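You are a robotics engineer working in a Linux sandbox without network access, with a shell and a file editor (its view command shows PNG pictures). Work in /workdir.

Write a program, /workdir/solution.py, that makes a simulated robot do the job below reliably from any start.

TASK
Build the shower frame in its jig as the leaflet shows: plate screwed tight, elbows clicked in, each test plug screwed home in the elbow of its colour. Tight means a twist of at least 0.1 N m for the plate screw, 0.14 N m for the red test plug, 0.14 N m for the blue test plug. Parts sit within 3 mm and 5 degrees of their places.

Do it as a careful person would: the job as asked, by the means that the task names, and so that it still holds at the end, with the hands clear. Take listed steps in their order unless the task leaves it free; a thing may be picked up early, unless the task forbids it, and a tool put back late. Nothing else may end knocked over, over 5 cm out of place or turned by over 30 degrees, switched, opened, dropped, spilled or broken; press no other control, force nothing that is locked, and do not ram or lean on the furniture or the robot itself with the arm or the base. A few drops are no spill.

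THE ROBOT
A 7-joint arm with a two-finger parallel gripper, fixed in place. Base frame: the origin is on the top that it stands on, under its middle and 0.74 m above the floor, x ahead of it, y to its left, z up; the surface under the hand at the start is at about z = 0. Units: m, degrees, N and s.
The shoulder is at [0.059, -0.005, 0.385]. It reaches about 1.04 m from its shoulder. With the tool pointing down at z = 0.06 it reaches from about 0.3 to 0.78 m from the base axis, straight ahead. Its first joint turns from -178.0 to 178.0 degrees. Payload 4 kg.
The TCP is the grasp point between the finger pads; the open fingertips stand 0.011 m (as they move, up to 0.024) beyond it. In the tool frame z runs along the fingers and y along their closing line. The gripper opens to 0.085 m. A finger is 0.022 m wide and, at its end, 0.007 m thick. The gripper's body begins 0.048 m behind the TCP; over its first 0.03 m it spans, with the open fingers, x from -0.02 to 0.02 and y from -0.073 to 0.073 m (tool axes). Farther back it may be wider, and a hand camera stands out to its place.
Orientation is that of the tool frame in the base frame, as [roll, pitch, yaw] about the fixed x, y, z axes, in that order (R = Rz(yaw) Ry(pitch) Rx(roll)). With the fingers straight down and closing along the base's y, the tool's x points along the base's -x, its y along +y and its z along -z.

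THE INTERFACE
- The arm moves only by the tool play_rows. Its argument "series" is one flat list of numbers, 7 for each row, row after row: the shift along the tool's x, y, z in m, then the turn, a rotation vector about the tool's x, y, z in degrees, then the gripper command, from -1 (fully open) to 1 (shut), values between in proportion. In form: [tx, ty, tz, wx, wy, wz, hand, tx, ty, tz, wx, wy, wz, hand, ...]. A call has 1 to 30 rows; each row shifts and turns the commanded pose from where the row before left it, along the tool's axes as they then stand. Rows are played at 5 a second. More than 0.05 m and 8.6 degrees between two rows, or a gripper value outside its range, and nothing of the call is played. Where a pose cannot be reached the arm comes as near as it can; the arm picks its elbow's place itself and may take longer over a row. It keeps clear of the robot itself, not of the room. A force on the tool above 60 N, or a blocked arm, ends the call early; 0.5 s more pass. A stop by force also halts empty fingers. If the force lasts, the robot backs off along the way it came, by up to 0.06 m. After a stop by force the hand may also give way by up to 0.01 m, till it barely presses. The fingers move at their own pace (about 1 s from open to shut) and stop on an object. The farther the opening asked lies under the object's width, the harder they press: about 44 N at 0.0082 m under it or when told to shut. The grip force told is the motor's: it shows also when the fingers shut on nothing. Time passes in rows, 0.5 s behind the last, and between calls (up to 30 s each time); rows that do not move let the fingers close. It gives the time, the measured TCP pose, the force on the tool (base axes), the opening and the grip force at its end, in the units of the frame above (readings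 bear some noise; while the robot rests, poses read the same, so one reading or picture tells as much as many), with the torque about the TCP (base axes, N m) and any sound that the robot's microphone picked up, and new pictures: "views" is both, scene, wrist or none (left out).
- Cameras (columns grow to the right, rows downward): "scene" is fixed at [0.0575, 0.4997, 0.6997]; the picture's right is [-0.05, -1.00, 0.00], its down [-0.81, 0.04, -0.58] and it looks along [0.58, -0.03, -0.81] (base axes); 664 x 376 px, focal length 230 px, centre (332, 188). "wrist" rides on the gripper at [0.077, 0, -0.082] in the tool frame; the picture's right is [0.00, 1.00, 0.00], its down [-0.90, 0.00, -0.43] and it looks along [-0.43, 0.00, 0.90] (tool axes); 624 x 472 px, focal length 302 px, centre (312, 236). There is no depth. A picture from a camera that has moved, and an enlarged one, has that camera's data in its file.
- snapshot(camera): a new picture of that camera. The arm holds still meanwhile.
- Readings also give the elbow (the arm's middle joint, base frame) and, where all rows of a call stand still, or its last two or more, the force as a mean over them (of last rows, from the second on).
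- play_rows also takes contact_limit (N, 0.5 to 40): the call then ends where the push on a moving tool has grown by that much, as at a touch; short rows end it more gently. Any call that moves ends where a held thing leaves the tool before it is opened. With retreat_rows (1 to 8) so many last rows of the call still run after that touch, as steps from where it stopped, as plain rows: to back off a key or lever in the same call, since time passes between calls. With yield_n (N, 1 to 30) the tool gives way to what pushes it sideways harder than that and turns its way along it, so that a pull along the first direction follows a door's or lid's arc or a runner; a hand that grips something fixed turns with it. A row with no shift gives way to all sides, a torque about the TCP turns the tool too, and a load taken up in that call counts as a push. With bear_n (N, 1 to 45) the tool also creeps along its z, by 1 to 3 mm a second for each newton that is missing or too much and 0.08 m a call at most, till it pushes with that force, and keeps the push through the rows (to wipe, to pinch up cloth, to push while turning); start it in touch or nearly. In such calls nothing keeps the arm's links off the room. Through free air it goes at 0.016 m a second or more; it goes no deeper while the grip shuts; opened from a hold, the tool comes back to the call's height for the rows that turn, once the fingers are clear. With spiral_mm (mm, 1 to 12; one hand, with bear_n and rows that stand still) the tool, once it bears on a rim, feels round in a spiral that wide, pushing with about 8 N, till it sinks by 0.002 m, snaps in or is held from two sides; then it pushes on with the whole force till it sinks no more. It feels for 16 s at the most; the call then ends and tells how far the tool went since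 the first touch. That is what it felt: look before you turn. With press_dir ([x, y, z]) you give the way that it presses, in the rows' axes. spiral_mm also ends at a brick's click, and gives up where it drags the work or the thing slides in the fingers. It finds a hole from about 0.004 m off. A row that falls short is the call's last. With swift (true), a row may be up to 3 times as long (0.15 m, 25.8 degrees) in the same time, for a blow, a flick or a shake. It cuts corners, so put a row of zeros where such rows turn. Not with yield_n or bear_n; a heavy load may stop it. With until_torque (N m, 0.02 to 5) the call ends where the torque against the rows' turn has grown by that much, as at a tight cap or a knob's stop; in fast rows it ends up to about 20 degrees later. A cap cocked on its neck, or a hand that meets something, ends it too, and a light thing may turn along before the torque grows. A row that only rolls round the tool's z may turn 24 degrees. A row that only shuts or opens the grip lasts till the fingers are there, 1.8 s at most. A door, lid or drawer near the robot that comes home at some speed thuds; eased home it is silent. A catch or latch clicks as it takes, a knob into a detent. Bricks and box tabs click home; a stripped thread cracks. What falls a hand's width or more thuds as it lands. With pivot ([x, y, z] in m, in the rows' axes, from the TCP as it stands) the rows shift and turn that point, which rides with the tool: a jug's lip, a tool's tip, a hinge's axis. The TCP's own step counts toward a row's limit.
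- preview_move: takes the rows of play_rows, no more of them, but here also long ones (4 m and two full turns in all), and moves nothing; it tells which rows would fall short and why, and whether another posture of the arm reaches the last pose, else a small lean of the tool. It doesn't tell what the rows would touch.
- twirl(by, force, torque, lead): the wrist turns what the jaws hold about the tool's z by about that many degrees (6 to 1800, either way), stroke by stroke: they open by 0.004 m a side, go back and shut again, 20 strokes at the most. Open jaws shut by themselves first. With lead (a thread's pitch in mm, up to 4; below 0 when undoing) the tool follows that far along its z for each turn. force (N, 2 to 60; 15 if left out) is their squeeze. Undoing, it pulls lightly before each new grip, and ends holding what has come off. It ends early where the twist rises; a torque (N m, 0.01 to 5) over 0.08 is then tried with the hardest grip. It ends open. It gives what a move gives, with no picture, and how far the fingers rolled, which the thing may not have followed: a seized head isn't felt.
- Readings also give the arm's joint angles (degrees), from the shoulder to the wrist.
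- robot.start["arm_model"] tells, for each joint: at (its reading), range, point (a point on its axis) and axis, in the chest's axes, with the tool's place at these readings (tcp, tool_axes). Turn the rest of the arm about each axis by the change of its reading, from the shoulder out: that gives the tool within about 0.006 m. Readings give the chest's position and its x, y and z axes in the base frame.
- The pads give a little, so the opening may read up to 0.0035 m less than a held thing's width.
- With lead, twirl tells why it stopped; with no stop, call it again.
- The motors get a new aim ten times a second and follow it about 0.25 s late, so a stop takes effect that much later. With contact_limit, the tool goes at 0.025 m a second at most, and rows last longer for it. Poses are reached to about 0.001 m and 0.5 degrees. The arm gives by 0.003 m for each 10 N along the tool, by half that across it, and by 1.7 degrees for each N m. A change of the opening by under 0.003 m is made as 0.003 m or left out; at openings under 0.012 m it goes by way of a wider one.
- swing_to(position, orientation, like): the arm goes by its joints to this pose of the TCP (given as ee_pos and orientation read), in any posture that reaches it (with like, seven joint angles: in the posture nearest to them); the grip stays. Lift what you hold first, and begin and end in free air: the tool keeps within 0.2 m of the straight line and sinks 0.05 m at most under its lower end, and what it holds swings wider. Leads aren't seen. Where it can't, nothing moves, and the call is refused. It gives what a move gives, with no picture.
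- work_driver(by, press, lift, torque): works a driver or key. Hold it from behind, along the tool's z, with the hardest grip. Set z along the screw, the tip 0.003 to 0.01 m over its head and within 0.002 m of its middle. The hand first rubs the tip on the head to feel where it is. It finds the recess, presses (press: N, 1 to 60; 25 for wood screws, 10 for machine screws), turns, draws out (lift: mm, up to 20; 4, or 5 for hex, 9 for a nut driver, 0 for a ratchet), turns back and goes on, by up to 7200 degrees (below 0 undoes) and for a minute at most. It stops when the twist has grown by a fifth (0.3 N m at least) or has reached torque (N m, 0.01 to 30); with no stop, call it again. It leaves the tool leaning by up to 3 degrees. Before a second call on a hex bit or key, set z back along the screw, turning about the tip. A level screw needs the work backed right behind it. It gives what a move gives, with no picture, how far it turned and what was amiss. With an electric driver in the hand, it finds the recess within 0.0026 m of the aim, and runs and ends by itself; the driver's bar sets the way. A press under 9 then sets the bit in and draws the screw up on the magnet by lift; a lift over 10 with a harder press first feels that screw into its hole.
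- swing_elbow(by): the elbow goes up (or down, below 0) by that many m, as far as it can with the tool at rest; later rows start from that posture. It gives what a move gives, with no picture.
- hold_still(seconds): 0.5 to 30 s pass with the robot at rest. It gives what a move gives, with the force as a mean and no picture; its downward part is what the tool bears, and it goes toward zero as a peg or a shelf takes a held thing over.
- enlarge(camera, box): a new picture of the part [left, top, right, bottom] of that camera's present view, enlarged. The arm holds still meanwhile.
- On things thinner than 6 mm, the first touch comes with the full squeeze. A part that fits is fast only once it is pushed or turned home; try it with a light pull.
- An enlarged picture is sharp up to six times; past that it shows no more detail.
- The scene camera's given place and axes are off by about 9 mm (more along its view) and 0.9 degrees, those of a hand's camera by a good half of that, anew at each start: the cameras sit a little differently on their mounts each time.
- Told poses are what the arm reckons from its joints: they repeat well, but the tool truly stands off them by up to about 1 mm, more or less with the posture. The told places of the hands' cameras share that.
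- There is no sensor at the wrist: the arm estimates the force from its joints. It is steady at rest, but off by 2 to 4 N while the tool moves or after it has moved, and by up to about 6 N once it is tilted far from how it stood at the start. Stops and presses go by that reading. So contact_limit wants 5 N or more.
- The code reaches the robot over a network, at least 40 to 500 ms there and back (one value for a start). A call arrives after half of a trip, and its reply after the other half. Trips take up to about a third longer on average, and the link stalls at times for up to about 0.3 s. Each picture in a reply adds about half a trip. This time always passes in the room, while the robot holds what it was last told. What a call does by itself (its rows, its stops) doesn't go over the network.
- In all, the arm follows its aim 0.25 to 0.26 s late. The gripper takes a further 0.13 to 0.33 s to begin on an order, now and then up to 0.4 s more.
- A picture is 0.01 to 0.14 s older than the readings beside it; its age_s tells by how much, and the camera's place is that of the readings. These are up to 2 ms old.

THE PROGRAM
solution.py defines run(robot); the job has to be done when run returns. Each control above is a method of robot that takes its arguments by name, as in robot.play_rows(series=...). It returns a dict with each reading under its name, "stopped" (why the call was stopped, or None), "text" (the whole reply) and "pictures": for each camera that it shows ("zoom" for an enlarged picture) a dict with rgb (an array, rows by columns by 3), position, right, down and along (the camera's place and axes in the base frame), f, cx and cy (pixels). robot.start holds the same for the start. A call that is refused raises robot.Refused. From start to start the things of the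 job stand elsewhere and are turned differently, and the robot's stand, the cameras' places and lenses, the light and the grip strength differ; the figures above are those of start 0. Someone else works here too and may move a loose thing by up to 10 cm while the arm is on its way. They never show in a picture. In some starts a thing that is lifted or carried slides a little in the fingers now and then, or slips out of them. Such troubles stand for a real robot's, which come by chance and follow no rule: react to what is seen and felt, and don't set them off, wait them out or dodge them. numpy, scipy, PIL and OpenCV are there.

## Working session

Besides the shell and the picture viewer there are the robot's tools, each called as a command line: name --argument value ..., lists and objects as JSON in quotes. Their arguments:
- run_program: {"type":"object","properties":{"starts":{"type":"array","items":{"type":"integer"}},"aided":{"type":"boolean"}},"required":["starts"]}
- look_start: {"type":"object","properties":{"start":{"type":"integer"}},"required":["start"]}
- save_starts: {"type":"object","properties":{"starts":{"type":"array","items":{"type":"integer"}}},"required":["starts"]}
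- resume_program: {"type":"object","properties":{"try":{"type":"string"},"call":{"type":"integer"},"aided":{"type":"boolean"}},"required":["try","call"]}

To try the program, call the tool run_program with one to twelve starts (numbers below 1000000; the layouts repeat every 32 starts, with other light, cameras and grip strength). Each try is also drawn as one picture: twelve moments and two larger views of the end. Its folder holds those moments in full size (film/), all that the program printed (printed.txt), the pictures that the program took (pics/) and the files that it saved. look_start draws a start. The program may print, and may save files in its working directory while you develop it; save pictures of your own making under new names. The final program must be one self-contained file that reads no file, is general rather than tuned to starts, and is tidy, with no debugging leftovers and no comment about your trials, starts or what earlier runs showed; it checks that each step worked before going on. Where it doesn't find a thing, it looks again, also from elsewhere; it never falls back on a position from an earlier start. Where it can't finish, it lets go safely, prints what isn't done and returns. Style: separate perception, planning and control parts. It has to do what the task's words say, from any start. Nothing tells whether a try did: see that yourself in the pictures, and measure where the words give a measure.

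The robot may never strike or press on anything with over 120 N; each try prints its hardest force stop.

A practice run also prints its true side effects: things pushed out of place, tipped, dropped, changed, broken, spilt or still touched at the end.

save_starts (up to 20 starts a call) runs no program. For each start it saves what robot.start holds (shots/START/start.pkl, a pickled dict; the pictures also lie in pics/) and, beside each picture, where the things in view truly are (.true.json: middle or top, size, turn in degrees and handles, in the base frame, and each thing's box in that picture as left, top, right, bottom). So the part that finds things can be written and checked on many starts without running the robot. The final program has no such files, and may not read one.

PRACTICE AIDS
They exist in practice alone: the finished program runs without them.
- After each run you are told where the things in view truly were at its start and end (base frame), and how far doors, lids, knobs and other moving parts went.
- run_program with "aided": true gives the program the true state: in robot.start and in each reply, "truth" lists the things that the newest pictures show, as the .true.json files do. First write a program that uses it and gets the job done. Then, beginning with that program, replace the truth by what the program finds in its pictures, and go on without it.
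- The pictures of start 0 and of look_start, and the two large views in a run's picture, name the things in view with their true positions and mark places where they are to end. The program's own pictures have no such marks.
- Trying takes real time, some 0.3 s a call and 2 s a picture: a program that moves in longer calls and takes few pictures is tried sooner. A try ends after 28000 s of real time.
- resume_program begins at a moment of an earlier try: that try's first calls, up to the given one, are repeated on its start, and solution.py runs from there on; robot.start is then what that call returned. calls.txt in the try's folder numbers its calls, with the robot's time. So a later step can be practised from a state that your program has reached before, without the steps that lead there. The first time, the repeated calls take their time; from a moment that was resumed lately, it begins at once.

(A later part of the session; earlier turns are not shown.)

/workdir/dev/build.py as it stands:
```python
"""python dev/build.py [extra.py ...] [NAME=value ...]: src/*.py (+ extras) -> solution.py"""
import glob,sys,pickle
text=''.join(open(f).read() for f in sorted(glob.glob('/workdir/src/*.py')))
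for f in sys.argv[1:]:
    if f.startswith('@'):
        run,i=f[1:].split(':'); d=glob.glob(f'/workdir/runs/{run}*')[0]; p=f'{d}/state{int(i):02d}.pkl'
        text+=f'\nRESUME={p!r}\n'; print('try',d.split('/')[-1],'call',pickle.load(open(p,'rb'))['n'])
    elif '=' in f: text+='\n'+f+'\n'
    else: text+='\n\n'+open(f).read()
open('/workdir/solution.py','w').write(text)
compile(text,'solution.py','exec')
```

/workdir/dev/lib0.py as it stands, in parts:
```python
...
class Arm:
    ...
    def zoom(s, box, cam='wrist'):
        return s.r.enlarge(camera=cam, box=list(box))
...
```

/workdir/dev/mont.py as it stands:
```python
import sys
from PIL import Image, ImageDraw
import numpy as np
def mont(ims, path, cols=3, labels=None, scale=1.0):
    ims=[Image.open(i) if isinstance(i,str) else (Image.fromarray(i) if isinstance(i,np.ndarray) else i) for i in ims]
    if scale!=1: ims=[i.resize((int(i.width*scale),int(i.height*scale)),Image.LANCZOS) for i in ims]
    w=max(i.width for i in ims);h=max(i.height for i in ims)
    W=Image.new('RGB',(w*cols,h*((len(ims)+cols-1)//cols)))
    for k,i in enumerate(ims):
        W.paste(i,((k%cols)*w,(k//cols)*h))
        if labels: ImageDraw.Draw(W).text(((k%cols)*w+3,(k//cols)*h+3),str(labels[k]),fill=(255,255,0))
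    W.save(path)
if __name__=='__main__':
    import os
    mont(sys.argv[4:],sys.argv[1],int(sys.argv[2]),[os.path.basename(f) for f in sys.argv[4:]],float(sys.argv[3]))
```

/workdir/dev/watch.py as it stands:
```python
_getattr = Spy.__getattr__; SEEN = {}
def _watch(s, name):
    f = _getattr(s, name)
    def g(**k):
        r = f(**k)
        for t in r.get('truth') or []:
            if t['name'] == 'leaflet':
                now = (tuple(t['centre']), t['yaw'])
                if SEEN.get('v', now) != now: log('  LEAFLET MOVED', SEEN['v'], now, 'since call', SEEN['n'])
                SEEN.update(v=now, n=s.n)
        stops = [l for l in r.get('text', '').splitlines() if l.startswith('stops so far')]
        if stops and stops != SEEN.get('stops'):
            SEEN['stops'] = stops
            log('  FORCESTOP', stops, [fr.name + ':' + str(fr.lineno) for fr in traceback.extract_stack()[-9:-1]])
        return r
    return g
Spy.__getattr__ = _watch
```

run_program --starts '[428,429,430,431,432,433,434,435,436,437]'

```text
start 428: the program ran to its end; ended at 1727 s after 908 calls; force stops 0; side effects: none; picture: runs/070_start428/film.png
truly, at the start (base frame, m): housed stud middle [0.275, 0.544, 0.032], turned 6.0 degrees; housed stud middle [0.311, -0.178, 0.032], turned 8.0 degrees; drilled noggin middle [0.342, 0.411, 0.016], turned -3.0 degrees; clip noggin middle [0.331, 0.31, 0.029], turned 0.0 degrees; mixer plate middle [0.48, 0.156, 0.01], turned -96.0 degrees; red elbow tail middle [0.257, -0.304, 0.02], turned -88.0 degrees; red test plug middle [0.439, -0.414, 0.019], turned 108.0 degrees; plate screw middle [0.518, -0.181, 0.004], turned 176.0 degrees; blue elbow tail middle [0.269, -0.245, 0.02], turned -90.0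 degrees; blue test plug middle [0.477, -0.267, 0.019], turned 73.0 degrees; leaflet middle [0.634, 0.065, 0.133], turned -90.0 degrees
truly, at the end (base frame, m): housed stud middle [0.296, 0.201, 0.047], turned 0.0 degrees; housed stud middle [0.296, -0.069, 0.047], turned 0.0 degrees; drilled noggin middle [0.356, 0.066, 0.062], turned 90.0 degrees; clip noggin middle [0.236, 0.066, 0.075], turned 90.0 degrees; mixer plate middle [0.356, 0.066, 0.088], turned -90.0 degrees; plate screw middle [0.356, 0.091, 0.075], turned -112.0 degrees; red elbow tail middle [0.276, 0.141, 0.101], turned -90.0 degrees; red test plug middle [0.356, 0.141, 0.129], turned 119.0 degrees; plate screw middle [0.356, 0.041, 0.075], turned -102.0 degrees; blue elbow tail middle [0.274, -0.009, 0.101], turned -90.0 degrees; blue test plug middle [0.355, -0.009, 0.129], turned 90.0 degrees; leaflet middle [0.634, 0.065, 0.133], turned -90.0 degrees
second plate screw in its insert: the second plate screw has left the fingers
the shower frame is built

start 429: the program ran to its end; ended at 1758 s after 930 calls; force stops 0; side effects: none; picture: runs/070_start429/film.png
truly, at the start (base frame, m): housed stud middle [0.293, 0.672, 0.032], turned -37.0 degrees; housed stud middle [0.312, -0.037, 0.032], turned 179.0 degrees; drilled noggin middle [0.253, 0.525, 0.016], turned -6.0 degrees; clip noggin middle [0.267, 0.392, 0.029], turned 0.0 degrees; mixer plate middle [0.484, 0.211, 0.01], turned -84.0 degrees; red elbow tail middle [0.238, -0.224, 0.02], turned -96.0 degrees; red test plug middle [0.529, -0.097, 0.019], turned 113.0 degrees; blue elbow tail middle [0.203, -0.132, 0.02], turned -108.0 degrees; blue test plug middle [0.37, -0.162, 0.019], turned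 170.0 degrees
truly, at the end (base frame, m): housed stud middle [0.296, 0.301, 0.047], turned 180.0 degrees; housed stud middle [0.295, 0.031, 0.047], turned -180.0 degrees; drilled noggin middle [0.356, 0.166, 0.062], turned 90.0 degrees; clip noggin middle [0.235, 0.166, 0.075], turned 90.0 degrees; mixer plate middle [0.356, 0.166, 0.088], turned -91.0 degrees; plate screw middle [0.355, 0.141, 0.075], turned 53.0 degrees; red elbow tail middle [0.275, 0.241, 0.101], turned -90.0 degrees; red test plug middle [0.356, 0.241, 0.129], turned 149.0 degrees; plate screw middle [0.356, 0.191, 0.075], turned 25.0 degrees; blue elbow tail middle [0.274, 0.091, 0.101], turned -90.0 degrees; blue test plug middle [0.355, 0.091, 0.129], turned 179.0 degrees; leaflet middle [0.634, 0.165, 0.133], turned -90.0 degrees
the shower frame is built

start 430: the program ran to its end; ended at 1743 s after 962 calls; force stops 0; side effects: none; picture: runs/070_start430/film.png
truly, at the start (base frame, m): housed stud middle [0.332, 0.618, 0.032], turned 164.0 degrees; housed stud middle [0.264, -0.073, 0.032], turned 7.0 degrees; drilled noggin middle [0.373, 0.488, 0.016], turned 3.0 degrees; clip noggin middle [0.34, 0.396, 0.029], turned -172.0 degrees; mixer plate middle [0.474, 0.231, 0.01], turned -89.0 degrees; plate screw middle [0.419, -0.069, 0.004], turned 105.0 degrees; red elbow tail middle [0.249, -0.212, 0.02], turned -96.0 degrees; red test plug middle [0.414, -0.164, 0.019], turned -36.0 degrees; plate screw middle [0.476, 0.097, 0.004], turned -117.0 degrees; blue elbow tail middle [0.268, -0.142, 0.02], turned -90.0 degrees; blue test plug middle [0.5, -0.184, 0.019], turned 30.0 degrees; leaflet middle [0.625, 0.103, 0.133], turned -90.0 degrees
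truly, at the end (base frame, m): housed stud middle [0.296, 0.301, 0.047], turned 180.0 degrees; housed stud middle [0.295, 0.031, 0.047], turned 0.0 degrees; drilled noggin middle [0.356, 0.166, 0.062], turned 90.0 degrees; clip noggin middle [0.236, 0.166, 0.075], turned -90.0 degrees; mixer plate middle [0.356, 0.165, 0.088], turned -91.0 degrees; plate screw middle [0.355, 0.141, 0.075], turned 89.0 degrees; red elbow tail middle [0.277, 0.24, 0.101], turned -90.0 degrees; red test plug middle [0.358, 0.24, 0.129], turned -33.0 degrees; plate screw middle [0.356, 0.191, 0.075], turned 90.0 degrees; blue elbow tail middle [0.273, 0.091, 0.101], turned -90.0 degrees; blue test plug middle [0.354, 0.09, 0.129], turned -1.0 degrees; leaflet middle [0.625, 0.103, 0.133], turned -90.0 degrees
the shower frame is built

start 431: the program ran to its end; ended at 1781 s after 954 calls; force stops 1, the hardest at 60 N; side effects: none; picture: runs/070_start431/film.png
truly, at the start (base frame, m): housed stud middle [0.213, 0.549, 0.032], turned -112.0 degrees; housed stud middle [0.232, -0.177, 0.032], turned 0.0 degrees; drilled noggin middle [0.303, 0.389, 0.016], turned 0.0 degrees; clip noggin middle [0.315, 0.298, 0.029], turned -4.0 degrees; mixer plate middle [0.475, 0.113, 0.01], turned -93.0 degrees; plate screw middle [0.37, -0.326, 0.004], turned 81.0 degrees; red elbow tail middle [0.236, -0.323, 0.02], turned -84.0 degrees; red test plug middle [0.447, -0.16, 0.019], turned -159.0 degrees; plate screw middle [0.396, -0.167, 0.004], turned 10.0 degrees; blue elbow tail middle [0.258, -0.248, 0.02], turned -85.0 degrees; blue test plug middle [0.496, -0.236, 0.019], turned -150.0 degrees; leaflet middle [0.624, 0.077, 0.133], turned -92.0 degrees
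truly, at the end (base frame, m): housed stud middle [0.296, 0.201, 0.047], turned -180.0 degrees; housed stud middle [0.295, -0.069, 0.047], turned 0.0 degrees; drilled noggin middle [0.356, 0.065, 0.062], turned 90.0 degrees; clip noggin middle [0.236, 0.066, 0.075], turned -90.0 degrees; mixer plate middle [0.356, 0.066, 0.088], turned -90.0 degrees; plate screw middle [0.356, 0.09, 0.075], turned -128.0 degrees; red elbow tail middle [0.276, 0.14, 0.101], turned -90.0 degrees; red test plug middle [0.356, 0.141, 0.129], turned -176.0 degrees; plate screw middle [0.356, 0.04, 0.075], turned -129.0 degrees; blue elbow tail middle [0.275, -0.009, 0.101], turned -90.0 degrees; blue test plug middle [0.356, -0.009, 0.129], turned -168.0 degrees; leaflet middle [0.624, 0.077, 0.133], turned -92.0 degrees
the shower frame is built

start 432: the program ran to its end; ended at 1727 s after 921 calls; force stops 0; side effects: none; picture: runs/070_start432/film.png
truly, at the start (base frame, m): housed stud middle [0.283, 0.704, 0.032], turned -172.0 degrees; housed stud middle [0.266, -0.036, 0.032], turned 4.0 degrees; drilled noggin middle [0.377, 0.557, 0.016], turned -173.0 degrees; clip noggin middle [0.261, 0.448, 0.029], turned -174.0 degrees; mixer plate middle [0.475, 0.284, 0.01], turned -95.0 degrees; plate screw middle [0.463, 0.151, 0.004], turned 17.0 degrees; red elbow tail middle [0.326, -0.164, 0.02], turned 92.0 degrees; red test plug middle [0.44, -0.091, 0.019], turned 158.0 degrees; blue elbow tail middle [0.241, -0.104, 0.02], turned -92.0 degrees; blue test plug middle [0.45, -0.231, 0.019], turned -166.0 degrees; leaflet middle [0.626, 0.173, 0.133], turned -90.0 degrees
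truly, at the end (base frame, m): housed stud middle [0.296, 0.351, 0.047], turned 180.0 degrees; housed stud middle [0.295, 0.081, 0.047], turned 0.0 degrees; drilled noggin middle [0.355, 0.216, 0.062], turned -90.0 degrees; clip noggin middle [0.236, 0.216, 0.075], turned -90.0 degrees; mixer plate middle [0.356, 0.216, 0.088], turned -90.0 degrees; plate screw middle [0.355, 0.241, 0.075], turned 49.0 degrees; red elbow tail middle [0.275, 0.291, 0.101], turned -90.0 degrees; red test plug middle [0.356, 0.291, 0.129], turned 150.0 degrees; plate screw middle [0.355, 0.191, 0.075], turned 86.0 degrees; blue elbow tail middle [0.274, 0.141, 0.101], turned -90.0 degrees; blue test plug middle [0.355, 0.141, 0.129], turned -180.0 degrees; leaflet middle [0.626, 0.173, 0.133], turned -90.0 degrees
the shower frame is built

start 433: the program ran to its end; ended at 2253 s after 1069 calls; force stops 0; side effects: none; picture: runs/070_start433/film.png
truly, at the start (base frame, m): housed stud middle [0.392, 0.673, 0.032], turned 41.0 degrees; housed stud middle [0.29, -0.075, 0.032], turned 3.0 degrees; drilled noggin middle [0.4, 0.526, 0.016], turned -1.0 degrees; clip noggin middle [0.32, 0.413, 0.029], turned -4.0 degrees; mixer plate middle [0.467, 0.22, 0.01], turned -85.0 degrees; plate screw middle [0.574, -0.086, 0.004], turned -21.0 degrees; red elbow tail middle [0.262, -0.219, 0.02], turned -93.0 degrees; red test plug middle [0.438, -0.218, 0.019], turned -159.0 degrees; plate screw middle [0.498, -0.034, 0.004], turned -152.0 degrees; blue elbow tail middle [0.249, -0.14, 0.02], turned -90.0 degrees; blue test plug middle [0.448, -0.058, 0.019], turned -69.0 degrees; leaflet middle [0.634, 0.165, 0.133], turned -90.0 degrees
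truly, at the end (base frame, m): housed stud middle [0.296, 0.3, 0.047], turned 0.0 degrees; housed stud middle [0.295, 0.03, 0.047], turned 0.0 degrees; drilled noggin middle [0.356, 0.165, 0.062], turned 90.0 degrees; clip noggin middle [0.235, 0.165, 0.075], turned 90.0 degrees; mixer plate middle [0.355, 0.164, 0.088], turned -91.0 degrees; plate screw middle [0.356, 0.19, 0.075], turned 60.0 degrees; red elbow tail middle [0.275, 0.24, 0.101], turned -91.0 degrees; red test plug middle [0.356, 0.239, 0.129], turned -180.0 degrees; plate screw middle [0.355, 0.14, 0.075], turned 77.0 degrees; blue elbow tail middle [0.273, 0.089, 0.101], turned -91.0 degrees; blue test plug middle [0.354, 0.089, 0.129], turned -60.0 degrees; leaflet middle [0.634, 0.165, 0.133], turned -90.0 degrees
left stud in the jig: the second stud has left the fingers
left stud in the jig: the second stud has left the fingers
left stud in the jig: the second stud has left the fingers
left stud in the jig: the second stud has left the fingers
mixer plate on the drilled noggin: the mixer plate has left the fingers
the shower frame is built

start 434: the program ran to its end; ended at 1982 s after 957 calls; force stops 0; side effects: none; picture: runs/070_start434/film.png
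truly, at the start (base frame, m): housed stud middle [0.146, 0.693, 0.032], turned -171.0 degrees; housed stud middle [0.257, -0.001, 0.032], turned -7.0 degrees; drilled noggin middle [0.244, 0.573, 0.016], turned 15.0 degrees; clip noggin middle [0.307, 0.439, 0.029], turned 7.0 degrees; mixer plate middle [0.494, 0.25, 0.01], turned -89.0 degrees; plate screw middle [0.438, -0.143, 0.004], turned -11.0 degrees; red elbow tail middle [0.575, -0.159, 0.02], turned 178.0 degrees; red test plug middle [0.51, -0.108, 0.019], turned -119.0 degrees; plate screw middle [0.521, -0.036, 0.004], turned -82.0 degrees; blue elbow tail middle [0.261, -0.124, 0.02], turned -66.0 degrees; blue test plug middle [0.449, -0.012, 0.019], turned -109.0 degrees; orange screwdriver middle [0.401, -0.273, 0.015], turned 39.0 degrees; leaflet middle [0.634, 0.215, 0.133], turned -90.0 degrees
truly, at the end (base frame, m): housed stud middle [0.296, 0.351, 0.047], turned 180.0 degrees; housed stud middle [0.295, 0.081, 0.047], turned 0.0 degrees; drilled noggin middle [0.356, 0.216, 0.062], turned 90.0 degrees; clip noggin middle [0.236, 0.216, 0.075], turned 90.0 degrees; mixer plate middle [0.356, 0.215, 0.088], turned -90.0 degrees; plate screw middle [0.355, 0.191, 0.075], turned 30.0 degrees; red elbow tail middle [0.275, 0.291, 0.101], turned -90.0 degrees; red test plug middle [0.356, 0.29, 0.129], turned 179.0 degrees; plate screw middle [0.356, 0.241, 0.075], turned 25.0 degrees; blue elbow tail middle [0.274, 0.141, 0.101], turned -90.0 degrees; blue test plug middle [0.355, 0.14, 0.129], turned 180.0 degrees; leaflet middle [0.634, 0.215, 0.133], turned -90.0 degrees
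first plate screw in its insert: the first plate screw has left the fingers
red elbow clicked in: the red elbow has left the fingers
the shower frame is built

start 435: the program ran to its end; ended at 1804 s after 923 calls; force stops 0; side effects: none; picture: runs/070_start435/film.png
truly, at the start (base frame, m): housed stud middle [0.33, 0.56, 0.032], turned 142.0 degrees; housed stud middle [0.233, -0.186, 0.032], turned 3.0 degrees; drilled noggin middle [0.398, 0.403, 0.016], turned -7.0 degrees; clip noggin middle [0.342, 0.303, 0.029], turned -5.0 degrees; mixer plate middle [0.488, 0.14, 0.01], turned -88.0 degrees; plate screw middle [0.384, -0.145, 0.004], turned -41.0 degrees; red elbow tail middle [0.202, -0.301, 0.02], turned -91.0 degrees; red test plug middle [0.468, -0.4, 0.019], turned -130.0 degrees; plate screw middle [0.578, -0.256, 0.004], turned 28.0 degrees; blue elbow tail middle [0.269, -0.245, 0.02], turned -90.0 degrees; blue test plug middle [0.496, -0.195, 0.019], turned -132.0 degrees; leaflet middle [0.634, 0.065, 0.133], turned -90.0 degrees
truly, at the end (base frame, m): housed stud middle [0.296, 0.201, 0.047], turned 0.0 degrees; housed stud middle [0.296, -0.069, 0.047], turned 0.0 degrees; drilled noggin middle [0.356, 0.066, 0.062], turned 90.0 degrees; clip noggin middle [0.236, 0.066, 0.075], turned -90.0 degrees; mixer plate middle [0.356, 0.065, 0.088], turned -90.0 degrees; plate screw middle [0.356, 0.041, 0.075], turned -86.0 degrees; red elbow tail middle [0.275, 0.141, 0.101], turned -90.0 degrees; red test plug middle [0.356, 0.14, 0.129], turned -60.0 degrees; plate screw middle [0.356, 0.091, 0.075], turned -84.0 degrees; blue elbow tail middle [0.275, -0.009, 0.101], turned -90.0 degrees; blue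 test plug middle [0.356, -0.01, 0.129], turned -180.0 degrees; leaflet middle [0.634, 0.065, 0.133], turned -90.0 degrees
the shower frame is built

start 436: the program ran to its end; ended at 1813 s after 902 calls; force stops 0; side effects: none; picture: runs/070_start436/film.png
truly, at the start (base frame, m): housed stud middle [0.298, 0.662, 0.032], turned 44.0 degrees; housed stud middle [0.264, -0.074, 0.032], turned -5.0 degrees; drilled noggin middle [0.302, 0.503, 0.016], turned -179.0 degrees; clip noggin middle [0.297, 0.404, 0.029], turned -1.0 degrees; mixer plate middle [0.459, 0.226, 0.01], turned -89.0 degrees; plate screw middle [0.472, -0.077, 0.004], turned 24.0 degrees; red elbow tail middle [0.242, -0.202, 0.02], turned -92.0 degrees; red test plug middle [0.482, -0.156, 0.019], turned 88.0 degrees; plate screw middle [0.55, -0.04, 0.004], turned -144.0 degrees; blue elbow tail middle [0.269, -0.145, 0.02], turned -90.0 degrees; blue test plug middle [0.483, -0.217, 0.019], turned -50.0 degrees; leaflet middle [0.625, 0.215, 0.133], turned -87.0 degrees
truly, at the end (base frame, m): housed stud middle [0.296, 0.301, 0.047], turned 0.0 degrees; housed stud middle [0.295, 0.031, 0.047], turned 0.0 degrees; drilled noggin middle [0.355, 0.166, 0.062], turned -90.0 degrees; clip noggin middle [0.235, 0.166, 0.075], turned 90.0 degrees; mixer plate middle [0.355, 0.167, 0.088], turned -91.0 degrees; plate screw middle [0.355, 0.191, 0.075], turned -97.0 degrees; red elbow tail middle [0.274, 0.241, 0.101], turned -90.0 degrees; red test plug middle [0.355, 0.242, 0.129], turned 150.0 degrees; plate screw middle [0.355, 0.141, 0.075], turned -99.0 degrees; blue elbow tail middle [0.273, 0.091, 0.101], turned -90.0 degrees; blue test plug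 middle [0.354, 0.092, 0.129], turned -60.0 degrees; leaflet middle [0.625, 0.215, 0.133], turned -87.0 degrees
the shower frame is built

start 437: the program ran to its end; ended at 1951 s after 985 calls; force stops 0; side effects: none; picture: runs/070_start437/film.png
truly, at the start (base frame, m): housed stud middle [0.594, 0.326, 0.032], turned -17.0 degrees; housed stud middle [0.216, -0.261, 0.032], turned -39.0 degrees; drilled noggin middle [0.58, 0.184, 0.016], turned -45.0 degrees; clip noggin middle [0.458, 0.197, 0.029], turned -42.0 degrees; mixer plate middle [0.497, -0.087, 0.01], turned -129.0 degrees; plate screw middle [0.325, -0.474, 0.004], turned -2.0 degrees; red elbow tail middle [-0.001, -0.243, 0.02], turned -135.0 degrees; red test plug middle [0.186, -0.36, 0.019], turned 105.0 degrees; plate screw middle [0.171, -0.418, 0.004], turned -175.0 degrees; blue elbow tail middle [0.083, -0.247, 0.02], turned -133.0 degrees; blue test plug middle [0.298, -0.253, 0.019], turned -37.0 degrees; leaflet middle [0.561, -0.264, 0.133], turned -135.0 degrees
truly, at the end (base frame, m): housed stud middle [0.422, 0.074, 0.047], turned -45.0 degrees; housed stud middle [0.23, -0.116, 0.047], turned -45.0 degrees; drilled noggin middle [0.369, -0.063, 0.062], turned 45.0 degrees; clip noggin middle [0.284, 0.022, 0.075], turned 45.0 degrees; mixer plate middle [0.369, -0.063, 0.088], turned -135.0 degrees; plate screw middle [0.351, -0.081, 0.075], turned -107.0 degrees; red elbow tail middle [0.365, 0.047, 0.101], turned -135.0 degrees; red test plug middle [0.422, -0.01, 0.129], turned 90.0 degrees; plate screw middle [0.387, -0.046, 0.075], turned -105.0 degrees; blue elbow tail middle [0.259, -0.059, 0.101], turned -135.0 degrees; blue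 test plug middle [0.316, -0.116, 0.129], turned -89.0 degrees; leaflet middle [0.561, -0.264, 0.133], turned -135.0 degrees
the shower frame is built
```

```bash
cd /workdir; ls runs/070_start431 | head; head -3 runs/070_start431/calls.txt | cut -c1-200; grep -n -i "stop\|force" runs/070_start431/calls.txt | head; cat dev/seq.py; cat src/50_control.py
```

```text
calls.txt
film
film.png
pics
printed.txt
solution.py
1 1.2 s play_rows
2 8.6 s swing_to
3 15.9 s swing_to
import sys, numpy as np
rows=[l.split() for l in open(f'runs/{sys.argv[1]}/calls.txt')]
t=np.array([float(r[1]) for r in rows]); d=np.diff(np.r_[0,t])
a,b=int(sys.argv[2]),int(sys.argv[3])
out=[]
for r,x in zip(rows,d):
    n=int(r[0])
    if a<=n<=b:
        k=r[3][:2]
        out.append(f"|{n}{k[0].upper()}|" if k in('sn','en') else ('w' if k=='sw' else '')+f"{x:.1f}")
print(' '.join(out))


# =============================================================================
# Control: the arm, the fingers and the hand's camera
# =============================================================================

class Arm:
    """Turns poses into rows and keeps the newest readings."""

    def __init__(self, robot):
        self.robot = robot
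        self.order, self.heard = -1.0, []
        self._note(robot.start)
        self.aim = self.pose

    def follow(self, poses, rest=0, wary=True, **options):
        """Plays a row for each pose and then still rows. Tells whether the arm got through."""
        poses = list(poses)
        poses += (poses[-1:] or [self.aim]) * rest
        for first in range(0, len(poses), 30):
            series, chain = [], [self.aim]
            for pose in poses[first:first + 30]:
                step = inv(self.aim) @ pose
                along, about = step[:3, 3].round(4), np.degrees(rotvec(step)).round(2)
                self.aim = self.aim @ twist([*along, *np.radians(about)])
                series += [*along, *about, self.order]
                chain.append(self.aim)
            self._note(self.robot.play_rows(series=[float(v) for v in series], **options))
            if wary and "leant on" in self.reply["text"]:
                self.aim = nearest_on(chain, self.pose)
                passed = np.argmin([np.dot(gap(pose, self.aim), (1, MM)) for pose in chain])
                self.follow(paced([self.aim, *chain[passed::-1]], 0.03), wary=False)
                raise Trouble("the arm touched something and has backed off")
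            distance, angle = gap(self.aim, self.pose)
            if self.stopped or distance > 8 * MM or angle > 3:
                self.aim = self.pose if "measured one" in (self.stopped or "") else nearest_on(chain, self.pose)
                return False
        return True

    def move(self, goal, step=0.04, rest=0, **options):
        """Goes to a pose in a straight line."""
        return self.follow(paced([self.aim, goal], step), rest, **options)

    def swing(self, goal, joints):
        """Goes to a pose by the joints, into the posture nearest to the given one. Tells whether it got there."""
        angles = Rotation.from_matrix(goal[:3, :3]).as_euler("xyz", degrees=True)
        self.call("swing_to", position=goal[:3, 3].tolist(), orientation=angles.tolist(), like=joints.tolist())
        if self.stopped or gap(goal, self.pose)[0] > 8 * MM:
            return False
        self.aim = goal
        return True

    def roll(self, degrees, rate=22.5, rest=0, **options):
        """Turns the hand about its fingers, clockwise as seen from behind, by rate degrees a row at most."""
        count = max(1, int(np.ceil(abs(degrees) / rate)))
        return self.follow([self.aim @ turn(EZ, degrees * (i + 1) / count) for i in range(count)], rest, **options)

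    def bear(self, force):
        """Pushes along the fingers with a force for a moment."""
        self.call("play_rows", series=[0, 0, 0, 0, 0, 0, self.order] * 7, bear_n=force)

    def trust_readings(self):
        """At rest in free air, draws the reckoned aim towards the pose that is read."""
        share = np.clip(gap(self.aim, self.pose)[0] / (1.5 * MM), 0.25, 0.9)
        position = blend(self.aim, self.pose, share)[:3, 3]
        self.aim = blend(self.aim, self.pose, 0.3)
        self.aim[:3, 3] = position

    def settle(self, goal):
        """Goes to a pose in free air, a second time if it lands beside it."""
        for _ in range(3):
            self.move(goal, 0.008, rest=1)
            self.trust_readings()
            if np.hypot(*(goal - self.pose)[:2, 3]) < 0.7 * MM:
                return

    def grip(self, opening):
        order = float(np.clip(1 - 2 * opening / FULL_OPENING, -1, 1))
        if order != self.order or abs(opening - self.opening) > 2 * MM:
            self.order = order
            self.follow([], rest=1)

    def call(self, control, **arguments):
        """Uses a control that moves the arm by itself."""
        self._note(getattr(self.robot, control)(**arguments))
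        self.aim = self.pose

    def picture(self, box=None):
        reply = self.robot.snapshot(camera="wrist") if box is None else self.robot.enlarge(camera="wrist", box=box)
        self._listen(reply)
        return reply["pictures"]["wrist" if box is None else "zoom"]

    def _listen(self, reply):
        self.heard += re.findall("[a-z]+", str(reply.get("heard", "")))

    def _note(self, reply):
        self.reply = reply
        self.pose = shift(*reply["ee_pos"])
        self.pose[:3, :3] = Rotation.from_euler("xyz", reply["orientation"], degrees=True).as_matrix()
        self.opening, self.joints = reply["gripper_width"], np.array(reply["joint angles"], float)
        self.force = np.array(reply.get("mean force", reply["force"]))
        self.stopped = reply.get("stopped")
        self._listen(reply)


def nearest_on(chain, pose):
    """Where on a chain of commanded poses the arm has stopped, or its own pose if that is far off."""
    options = [blend(a, b, share) for a, b in zip(chain, chain[1:]) for share in np.linspace(0, 1, 9)]
    best = min(options, key=lambda option: np.dot(gap(option, pose), (1, MM)))
    return best if np.dot(gap(best, pose), (1, MM)) < 5 * MM else pose
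```

```bash
cd /workdir && python dev/seq.py 070_start431 540 954; echo; cat dev/probe.py; grep -h "bear_n" runs/068_*/log.txt | sed 's/.*bear_n.: \([0-9]*\).*/\1/' | sort -n | uniq -c; grep -h "bear_n" -A1 runs/068_start400/log.txt | cut -c1-170 | head -12
```

```text
w1.5 |541S| 2.1 w1.7 1.6 |545E| 1.8 2.4 1.4 1.5 2.4 1.5 2.2 |553E| 1.5 1.5 3.2 2.0 2.2 |559E| 1.5 1.6 2.5 1.2 2.3 |565E| 1.6 1.4 2.5 1.2 2.3 |571E| 1.5 1.6 2.4 1.3 2.2 |577E| 1.5 1.5 2.4 1.5 2.3 |583E| 1.5 1.4 2.2 1.3 1.2 1.4 1.6 0.9 1.2 1.1 1.4 1.4 2.2 1.3 1.2 1.4 1.4 1.1 1.2 1.1 2.0 1.8 w2.0 |607S| w4.1 |609S| w5.1 |611S| w3.6 |613S| 1.8 w1.4 1.6 |617S| 1.5 3.0 1.7 1.6 |622S| 3.0 w4.9 1.6 |626S| 2.1 2.8 1.8 1.8 1.7 w1.9 |633S| w7.2 |635S| 2.2 w5.7 1.7 1.4 2.5 2.0 2.0 1.6 2.0 1.8 w2.6 |647S| w4.2 |649S| w3.2 |651S| w4.6 |653S| 2.0 w1.7 1.6 |657S| 1.5 3.2 1.6 1.6 |662S| 2.4 w2.8 1.7 |666S| 2.0 2.9 1.7 1.9 1.8 w1.8 |673S| w4.2 |675S| 2.1 w4.2 1.6 1.4 2.2 2.1 2.0 2.5 1.9 2.0 2.0 w2.5 |688S| w4.3 |690S| w2.7 1.6 |693E| 2.2 1.6 |696E| 1.5 2.4 1.7 1.6 |701E| 2.7 w4.6 1.7 |705E| 1.9 2.1 1.2 1.8 |710E| 1.4 1.6 |713E| 1.5 2.1 2.2 0.8 1.2 1.7 1.2 1.4 w9.0 1.7 |724E| 1.5 1.9 3.2 0.8 1.3 1.6 1.2 1.4 3.2 w8.6 1.6 |736E| 1.6 2.0 3.2 0.9 1.2 1.6 1.3 1.5 3.5 w8.5 1.6 |748E| 1.5 1.8 6.6 0.9 1.3 1.6 1.2 1.4 3.3 w8.7 1.6 |760E| 1.7 1.8 1.7 0.8 1.1 1.0 1.0 1.0 1.1 1.0 1.0 1.1 0.8 1.2 1.6 1.3 1.6 |778E| 1.6 2.0 6.1 0.8 1.4 1.6 1.4 1.4 3.2 w8.7 1.6 |790E| 1.6 1.8 6.6 0.9 1.2 1.7 1.2 1.4 3.3 w8.7 1.6 |802E| 1.6 1.9 1.4 0.8 1.0 1.0 1.1 1.0 1.1 1.0 1.0 1.0 0.9 1.2 1.6 1.3 1.6 |820E| 1.5 2.1 3.4 1.7 1.1 1.6 0.7 0.9 1.2 1.7 1.2 1.6 |833E| 2.0 w2.9 |836S| w3.2 |838S| w2.9 1.6 |841E| 2.0 1.7 |844E| 1.6 2.4 1.7 1.6 |849E| 2.6 w3.9 1.7 |853E| 1.9 2.0 1.3 1.8 |858E| 1.4 1.8 |861E| 1.6 1.8 2.7 0.8 1.2 1.6 1.3 1.4 w8.7 1.6 |872E| 1.6 1.8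 3.3 0.8 1.2 1.6 1.4 1.4 3.2 w8.7 1.6 |884E| 1.8 1.8 3.3 0.9 1.2 1.6 1.5 1.4 3.3 w8.9 1.6 |896E| 1.6 1.8 3.2 0.9 1.2 1.7 1.2 1.4 3.3 w8.8 1.6 |908E| 1.6 1.8 10.6 0.8 1.3 1.6 1.2 1.5 3.3 w8.8 1.6 |920E| 1.5 2.0 6.7 0.8 1.4 1.6 1.3 1.4 w8.1 1.7 |931E| 1.5 2.1 3.2 0.9 1.1 1.0 1.5 1.1 1.0 1.4 1.6 1.3 1.6 |945E| 2.2 w2.5 |948S| w3.8 |950S| w6.7 |952S| w4.1

def run(robot):
    print([l for l in robot.start["text"].splitlines() if any(k in l for k in ("stop", "heard", "force", "ee_pos", "width"))])
     24 2
      1 8
     24 25
     13 35
      3 45
  #657 play_rows 7 {'bear_n': 25} t1485.8 [356.7, 291.7, 145.5] [-179.9, -0.1, 44.4] F[-5.3, -2.4, 23.6] T[-0.46, -0.13, 0.19] w19.2 g2 q[44, 37, -1, 112, 1, 32, -1] ez0.
  #658 play_rows 7 {'bear_n': 2} t1488.1 [356.5, 291.4, 145.7] [180.0, -0.1, 44.4] F[-1.2, 1.6, 2.3] T[-0.33, -0.27, 0.21] w18.8 g0 q[44, 37, -1, 112, 1, 32, -1] ez0.72
  #659 play_rows 7  t1490.5 [355.8, 291.2, 187.1] [180.0, 0.0, 44.4] F[1.1, 0.5, -0.7] T[-0.33, -0.03, 0.29] w19.2 g0 q[44, 32, -1, 110, 1, 38, -1] ez0.74
--
  #696 play_rows 7 {'bear_n': 25} t1575.6 [356.8, 141.1, 146.0] [179.9, -0.2, 25.4] F[-2.7, -1.3, 24.9] T[-0.27, 0.16, 0.28] w19.6 g2 q[26, 30, 0, 128, 0, 21, 0] ez0.75
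  #697 play_rows 7 {'bear_n': 35} t1577.9 [357.1, 141.1, 145.2] [179.9, 0.0, 25.4] F[-5.2, -2.6, 35.4] T[-0.28, 0.3, 0.31] w20.0 g4 q[25, 31, 0, 128, 0, 21, 0] ez0.75 hea
  #698 play_rows 7 {'bear_n': 2} t1580.2 [356.9, 141.0, 145.5] [-180.0, -0.1, 25.4] F[1.5, 1.0, 2.0] T[-0.18, 0.09, 0.29] w19.2 g0 q[25, 30, 0, 128, 0, 21, 0] ez0.75
  #699 play_rows 7  t1582.6 [356.3, 140.8, 186.8] [-180.0, 0.0, 25.4] F[-1.6, -0.2, -0.8] T[-0.09, -0.25, 0.08] w19.2 g0 q[25, 24, 0, 126, 0, 30, 0] ez0.77
```

```bash
cd /workdir && ls runs/070_start431/pics | wc -l; ls runs/070_start431/pics | grep png | tail -45 | tr '\n' ' '; echo; python dev/seq.py 070_start432 670 921; grep -c . runs/070_start431/printed.txt
```

```text
362
673_wrist.png 679_wrist.png 683_wrist.png 690_wrist.png 692_wrist.png 704_wrist.png 707_wrist.png 709_wrist.png 711_wrist.png 715_wrist.png 720_wrist.png 724_wrist.png 731_wrist.png 733_wrist.png 747_wrist.png 749_wrist.png 752_zoom.png 755_zoom.png 760_zoom.png 764_zoom.png 769_zoom.png 772_zoom.png 784_zoom.png 796_zoom.png 808_zoom.png 821_zoom.png 839_zoom.png 851_zoom.png 864_zoom.png 882_zoom.png 895_zoom.png 898_wrist.png 900_wrist.png 903_zoom.png 906_zoom.png 912_zoom.png 916_zoom.png 921_zoom.png 924_zoom.png 935_zoom.png 947_zoom.png 960_zoom.png 972_zoom.png 984_zoom.png 996_zoom.png 
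2.1 w5.5 1.6 1.4 2.4 2.0 2.0 2.0 2.0 2.0 1.9 w2.4 |682S| w4.2 |684S| w3.3 |686E| 1.9 1.6 |689E| 1.5 2.4 1.6 1.6 |694E| 2.6 w4.5 1.6 |698E| 1.8 2.0 1.2 1.8 |703E| 1.3 w10.1 1.6 |707E| 1.5 1.4 1.8 3.2 0.8 1.2 1.6 1.2 1.4 3.1 w8.4 1.6 |720E| 1.5 2.0 3.3 0.8 1.2 1.6 1.2 1.3 3.3 w8.5 1.6 |732E| 1.5 1.8 3.2 0.8 1.5 1.6 1.2 1.3 3.2 w8.5 1.6 |744E| 1.5 1.8 3.3 0.8 1.2 1.6 1.2 1.3 3.2 w8.5 1.6 |756E| 1.5 1.8 6.6 0.8 1.2 1.6 1.2 1.3 3.2 w8.7 1.6 |768E| 1.5 1.8 7.4 0.8 1.0 1.0 1.6 0.7 1.0 1.0 1.6 1.2 1.4 w8.4 1.6 |784E| 2.3 w1.7 |787S| w3.5 |789S| w3.3 |791E| 2.0 1.6 |794E| 1.6 2.4 1.6 1.6 |799E| 2.6 w4.7 1.6 |803E| 1.8 2.0 1.2 1.8 |808E| 1.1 1.6 |811E| 1.5 1.8 3.0 0.8 1.2 1.6 1.2 1.4 w9.0 1.6 |822E| 1.5 2.0 3.6 0.8 1.4 1.6 1.4 1.4 3.2 w8.5 1.6 |834E| 1.5 1.8 3.2 0.8 1.2 1.6 1.2 1.3 3.4 w8.5 1.6 |846E| 1.5 2.0 4.0 0.8 1.2 1.6 1.2 1.4 3.4 w8.6 1.6 |858E| 1.5 2.0 6.6 0.8 1.2 1.6 1.2 1.4 3.2 w8.6 1.6 |870E| 1.5 1.8 6.6 0.8 1.2 1.6 1.4 1.4 3.3 w8.6 1.6 |882E| 1.5 1.9 4.5 0.8 1.0 1.0 1.0 1.0 1.0 1.0 1.8 1.0 0.8 1.4 1.6 1.2 1.6 |900E| 1.5 1.9 1.4 1.3 1.0 1.5 0.9 1.1 1.2 1.6 1.2 1.6 |913E| 2.1 w2.3 |916S| w3.8 |918S| w6.5 |920S| w2.7
1
```

```bash
cd /workdir && ls runs/070_start431/pics | grep png | sort -n | tail -32 | tr '\n' ' '; python - <<'E'
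import sys,glob,re; sys.path.insert(0,'/workdir/dev')
from mont import mont
from PIL import Image
fs=sorted(glob.glob('/workdir/runs/070_start431/pics/*zoom.png'),key=lambda f:int(re.findall(r'(\d+)_zoom',f)[0]))
fs=[f for f in fs if int(re.findall(r'(\d+)_zoom',f)[0])>=769]
fs=[f for f in fs if int(re.findall(r'(\d+)_zoom',f)[0]) not in (903,906,912,916,921)]
mont([Image.open(f).resize((260,197)) for f in fs],'/tmp/m1.png',6,[f.split('/')[-1][:-9] for f in fs])
E
```

```text
755_zoom.png 760_zoom.png 764_zoom.png 769_zoom.png 772_zoom.png 784_zoom.png 796_zoom.png 808_zoom.png 821_zoom.png 839_zoom.png 851_zoom.png 864_zoom.png 882_zoom.png 895_zoom.png 898_wrist.png 900_wrist.png 903_zoom.png 906_zoom.png 912_zoom.png 916_zoom.png 921_zoom.png 924_zoom.png 935_zoom.png 947_zoom.png 960_zoom.png 972_zoom.png 984_zoom.png 996_zoom.png 1010_zoom.png 1013_wrist.png 1015_wrist.png 1017_wrist.png 
```

View /tmp/m1.png

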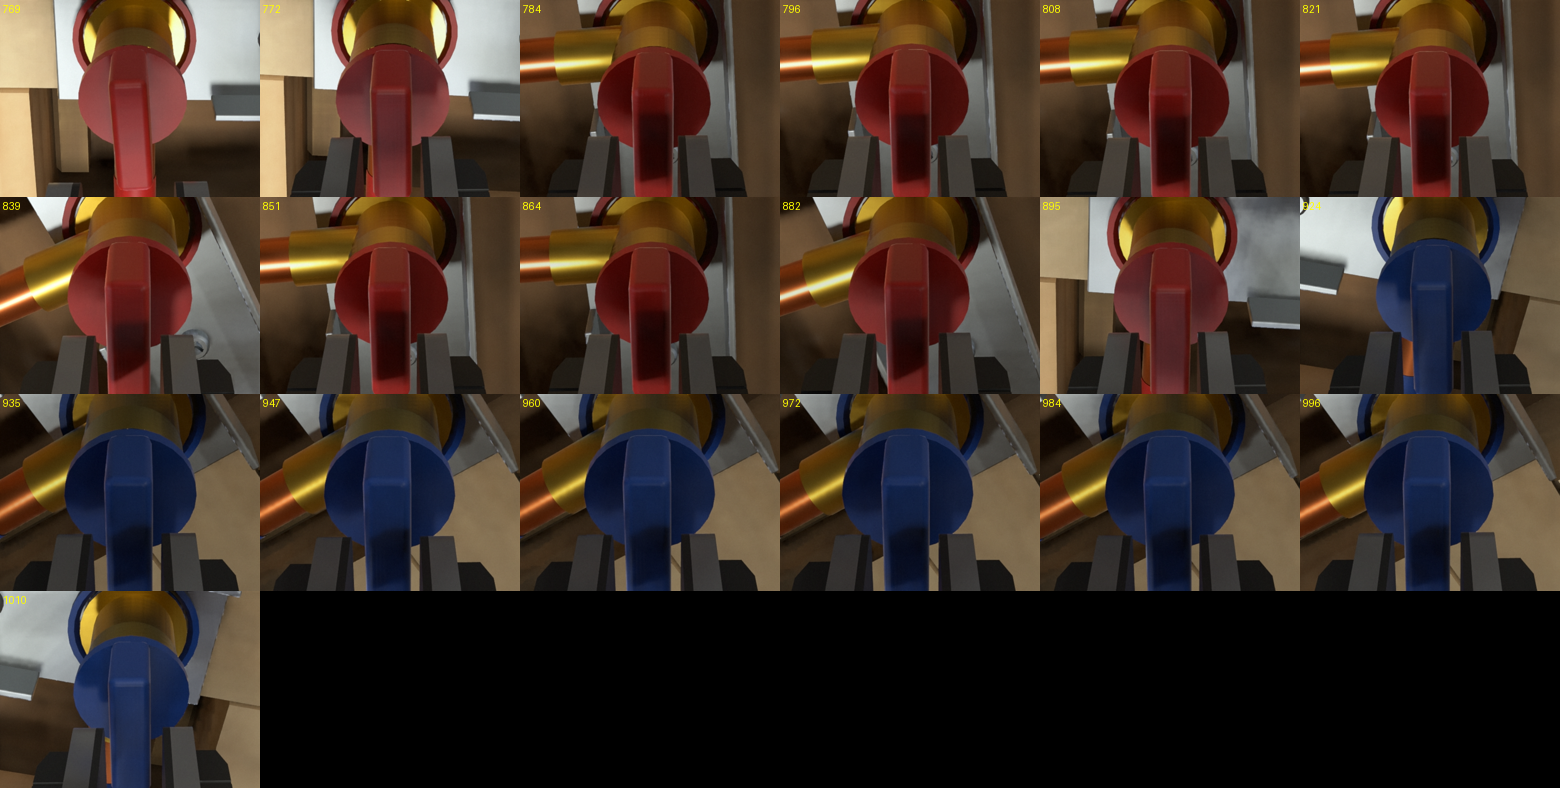

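```bash
cd /workdir && cp dev/probe.py solution.py
```

```text
(no output)
```

resume_program --try "070_start431" --call 946

```text
start 431: the program ran to its end; ended at 1760 s after 0 calls; force stops 1, the hardest at 60 N; side effects: none; picture: runs/071_start431/film.png
truly, at the start (base frame, m): housed stud middle [0.213, 0.549, 0.032], turned -112.0 degrees; housed stud middle [0.232, -0.177, 0.032], turned 0.0 degrees; drilled noggin middle [0.303, 0.389, 0.016], turned 0.0 degrees; clip noggin middle [0.315, 0.298, 0.029], turned -4.0 degrees; mixer plate middle [0.475, 0.113, 0.01], turned -93.0 degrees; plate screw middle [0.37, -0.326, 0.004], turned 81.0 degrees; red elbow tail middle [0.236, -0.323, 0.02], turned -84.0 degrees; red test plug middle [0.447, -0.16, 0.019], turned -159.0 degrees; plate screw middle [0.396, -0.167, 0.004], turned 10.0 degrees; blue elbow tail middle [0.258, -0.248, 0.02], turned -85.0 degrees; blue test plug middle [0.496, -0.236, 0.019], turned -150.0 degrees; leaflet middle [0.624, 0.077, 0.133], turned -92.0 degrees
truly, at the end (base frame, m): housed stud middle [0.296, 0.2, 0.047], turned -180.0 degrees; housed stud middle [0.296, -0.07, 0.047], turned 0.0 degrees; drilled noggin middle [0.357, 0.066, 0.062], turned 90.0 degrees; clip noggin middle [0.236, 0.065, 0.075], turned -90.0 degrees; mixer plate middle [0.356, 0.066, 0.088], turned -90.0 degrees; plate screw middle [0.357, 0.091, 0.075], turned -127.0 degrees; red elbow tail middle [0.275, 0.14, 0.101], turned -89.0 degrees; red test plug middle [0.356, 0.141, 0.131], turned -18.0 degrees; plate screw middle [0.356, 0.041, 0.078], turned 77.0 degrees; blue elbow tail middle [0.276, -0.01, 0.101], turned -90.0 degrees; blue test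 plug middle [0.356, -0.009, 0.134], turned 119.0 degrees; leaflet middle [0.624, 0.077, 0.133], turned -92.0 degrees
['ee_pos: [0.3557, -0.0101, 0.2017]', 'force: [-0.9, -0.5, -0.6]', 'mean force: [-0.86, -0.47, -0.61]', 'gripper_width: 0.0852', 'gripper_force: 0.0', 'stops so far: 1, the hardest at 60 N']
```

```bash
cd /workdir && cp dev/good_069.py solution.py
```

```text
(no output)
```

```bash
cd /workdir && python dev/build.py dev/hook.py dev/watch.py
```

```text
(no output)
```

run_program --starts '[431]' --aided true

```text
start 431: the program ran to its end; ended at 1714 s after 919 calls; force stops 0; side effects: none; picture: runs/072_start431/film.png
truly, at the start (base frame, m): housed stud middle [0.213, 0.549, 0.032], turned -112.0 degrees; housed stud middle [0.232, -0.177, 0.032], turned 0.0 degrees; drilled noggin middle [0.303, 0.389, 0.016], turned 0.0 degrees; clip noggin middle [0.315, 0.298, 0.029], turned -4.0 degrees; mixer plate middle [0.475, 0.113, 0.01], turned -93.0 degrees; plate screw middle [0.37, -0.326, 0.004], turned 81.0 degrees; red elbow tail middle [0.236, -0.323, 0.02], turned -84.0 degrees; red test plug middle [0.447, -0.16, 0.019], turned -159.0 degrees; plate screw middle [0.396, -0.167, 0.004], turned 10.0 degrees; blue elbow tail middle [0.258, -0.248, 0.02], turned -85.0 degrees; blue test plug middle [0.496, -0.236, 0.019], turned -150.0 degrees; leaflet middle [0.624, 0.077, 0.133], turned -92.0 degrees
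truly, at the end (base frame, m): housed stud middle [0.296, 0.2, 0.047], turned -180.0 degrees; housed stud middle [0.295, -0.07, 0.047], turned 0.0 degrees; drilled noggin middle [0.356, 0.065, 0.062], turned 90.0 degrees; clip noggin middle [0.236, 0.065, 0.075], turned -90.0 degrees; mixer plate middle [0.356, 0.065, 0.087], turned -91.0 degrees; plate screw middle [0.356, 0.09, 0.075], turned -127.0 degrees; red elbow tail middle [0.277, 0.14, 0.101], turned -90.0 degrees; red test plug middle [0.358, 0.14, 0.129], turned 180.0 degrees; plate screw middle [0.356, 0.04, 0.075], turned -132.0 degrees; blue elbow tail middle [0.274, -0.01, 0.101], turned -90.0 degrees; blue test plug middle [0.355, -0.01, 0.129], turned 180.0 degrees; leaflet middle [0.624, 0.077, 0.133], turned -92.0 degrees
BUILT
```

```bash
cd /workdir && cp dev/good_069.py solution.py && r=$(ls -d runs/*_start431 | tail -1) && echo $r && grep -B4 -A3 "FORCESTOP" $r/log.txt | cut -c1-330; grep "bear_n" $r/log.txt | cut -c1-200
```

```text
runs/072_start431
  #640 play_rows 7 {'bear_n': 25} t1159.5 [358.7, 141.4, 146.1] [180.0, -0.1, 25.1] F[-4.1, -2.0, 24.9] T[-0.11, 0.13, 0.09] w19.2 g2 q[25, 30, 0, 128, -1, 22, 0] ez0.75
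  #641 play_rows 7 {'bear_n': 35} t1161.5 [358.2, 141.3, 144.7] [180.0, -0.1, 25.1] F[-6.5, -3.5, 35.1] T[-0.03, 0.03, 0.12] w19.6 g3 q[25, 31, 0, 128, -1, 21, 0] ez0.75 heard: snap
  #642 play_rows 7 {'bear_n': 2} t1163.5 [358.2, 141.3, 145.0] [180.0, -0.1, 25.1] F[-0.8, -0.6, 2.1] T[0.1, -0.16, 0.14] w18.8 g0 q[25, 31, 0, 128, 0, 22, 0] ez0.75
  #680 play_rows 7 {'bear_n': 25} t1231.4 [356.0, -9.4, 146.0] [-179.7, -0.1, -1.9] F[-3.5, -0.5, 25.5] T[0.18, 0.07, 0.07] w19.2 g2 q[-3, 28, 0, 134, 0, 18, 1] ez0.75
  #681 play_rows 7 {'bear_n': 35} t1233.4 [355.5, -9.3, 145.0] [-179.8, 0.0, -1.8] F[-5.6, -1.2, 37.0] T[0.16, 0.36, -0.08] w19.6 g3 q[-3, 29, 0, 134, 0, 18, 1] ez0.75 heard: snap
  #682 play_rows 7 {'bear_n': 2} t1235.4 [355.4, -9.2, 145.3] [-179.8, 0.0, -1.8] F[1.2, -0.1, 1.6] T[0.16, 0.17, -0.1] w18.8 g0 q[-2, 29, 0, 134, 0, 18, 0] ez0.75
```

```bash
cd /workdir && cmp solution.py dev/good_069.py && cmp solution.py runs/070_start431/solution.py && echo "clean file in place" && ls runs | grep -E "start4(3[89]|4[0-7])$" | wc -l
```

```text
clean file in place
0
```

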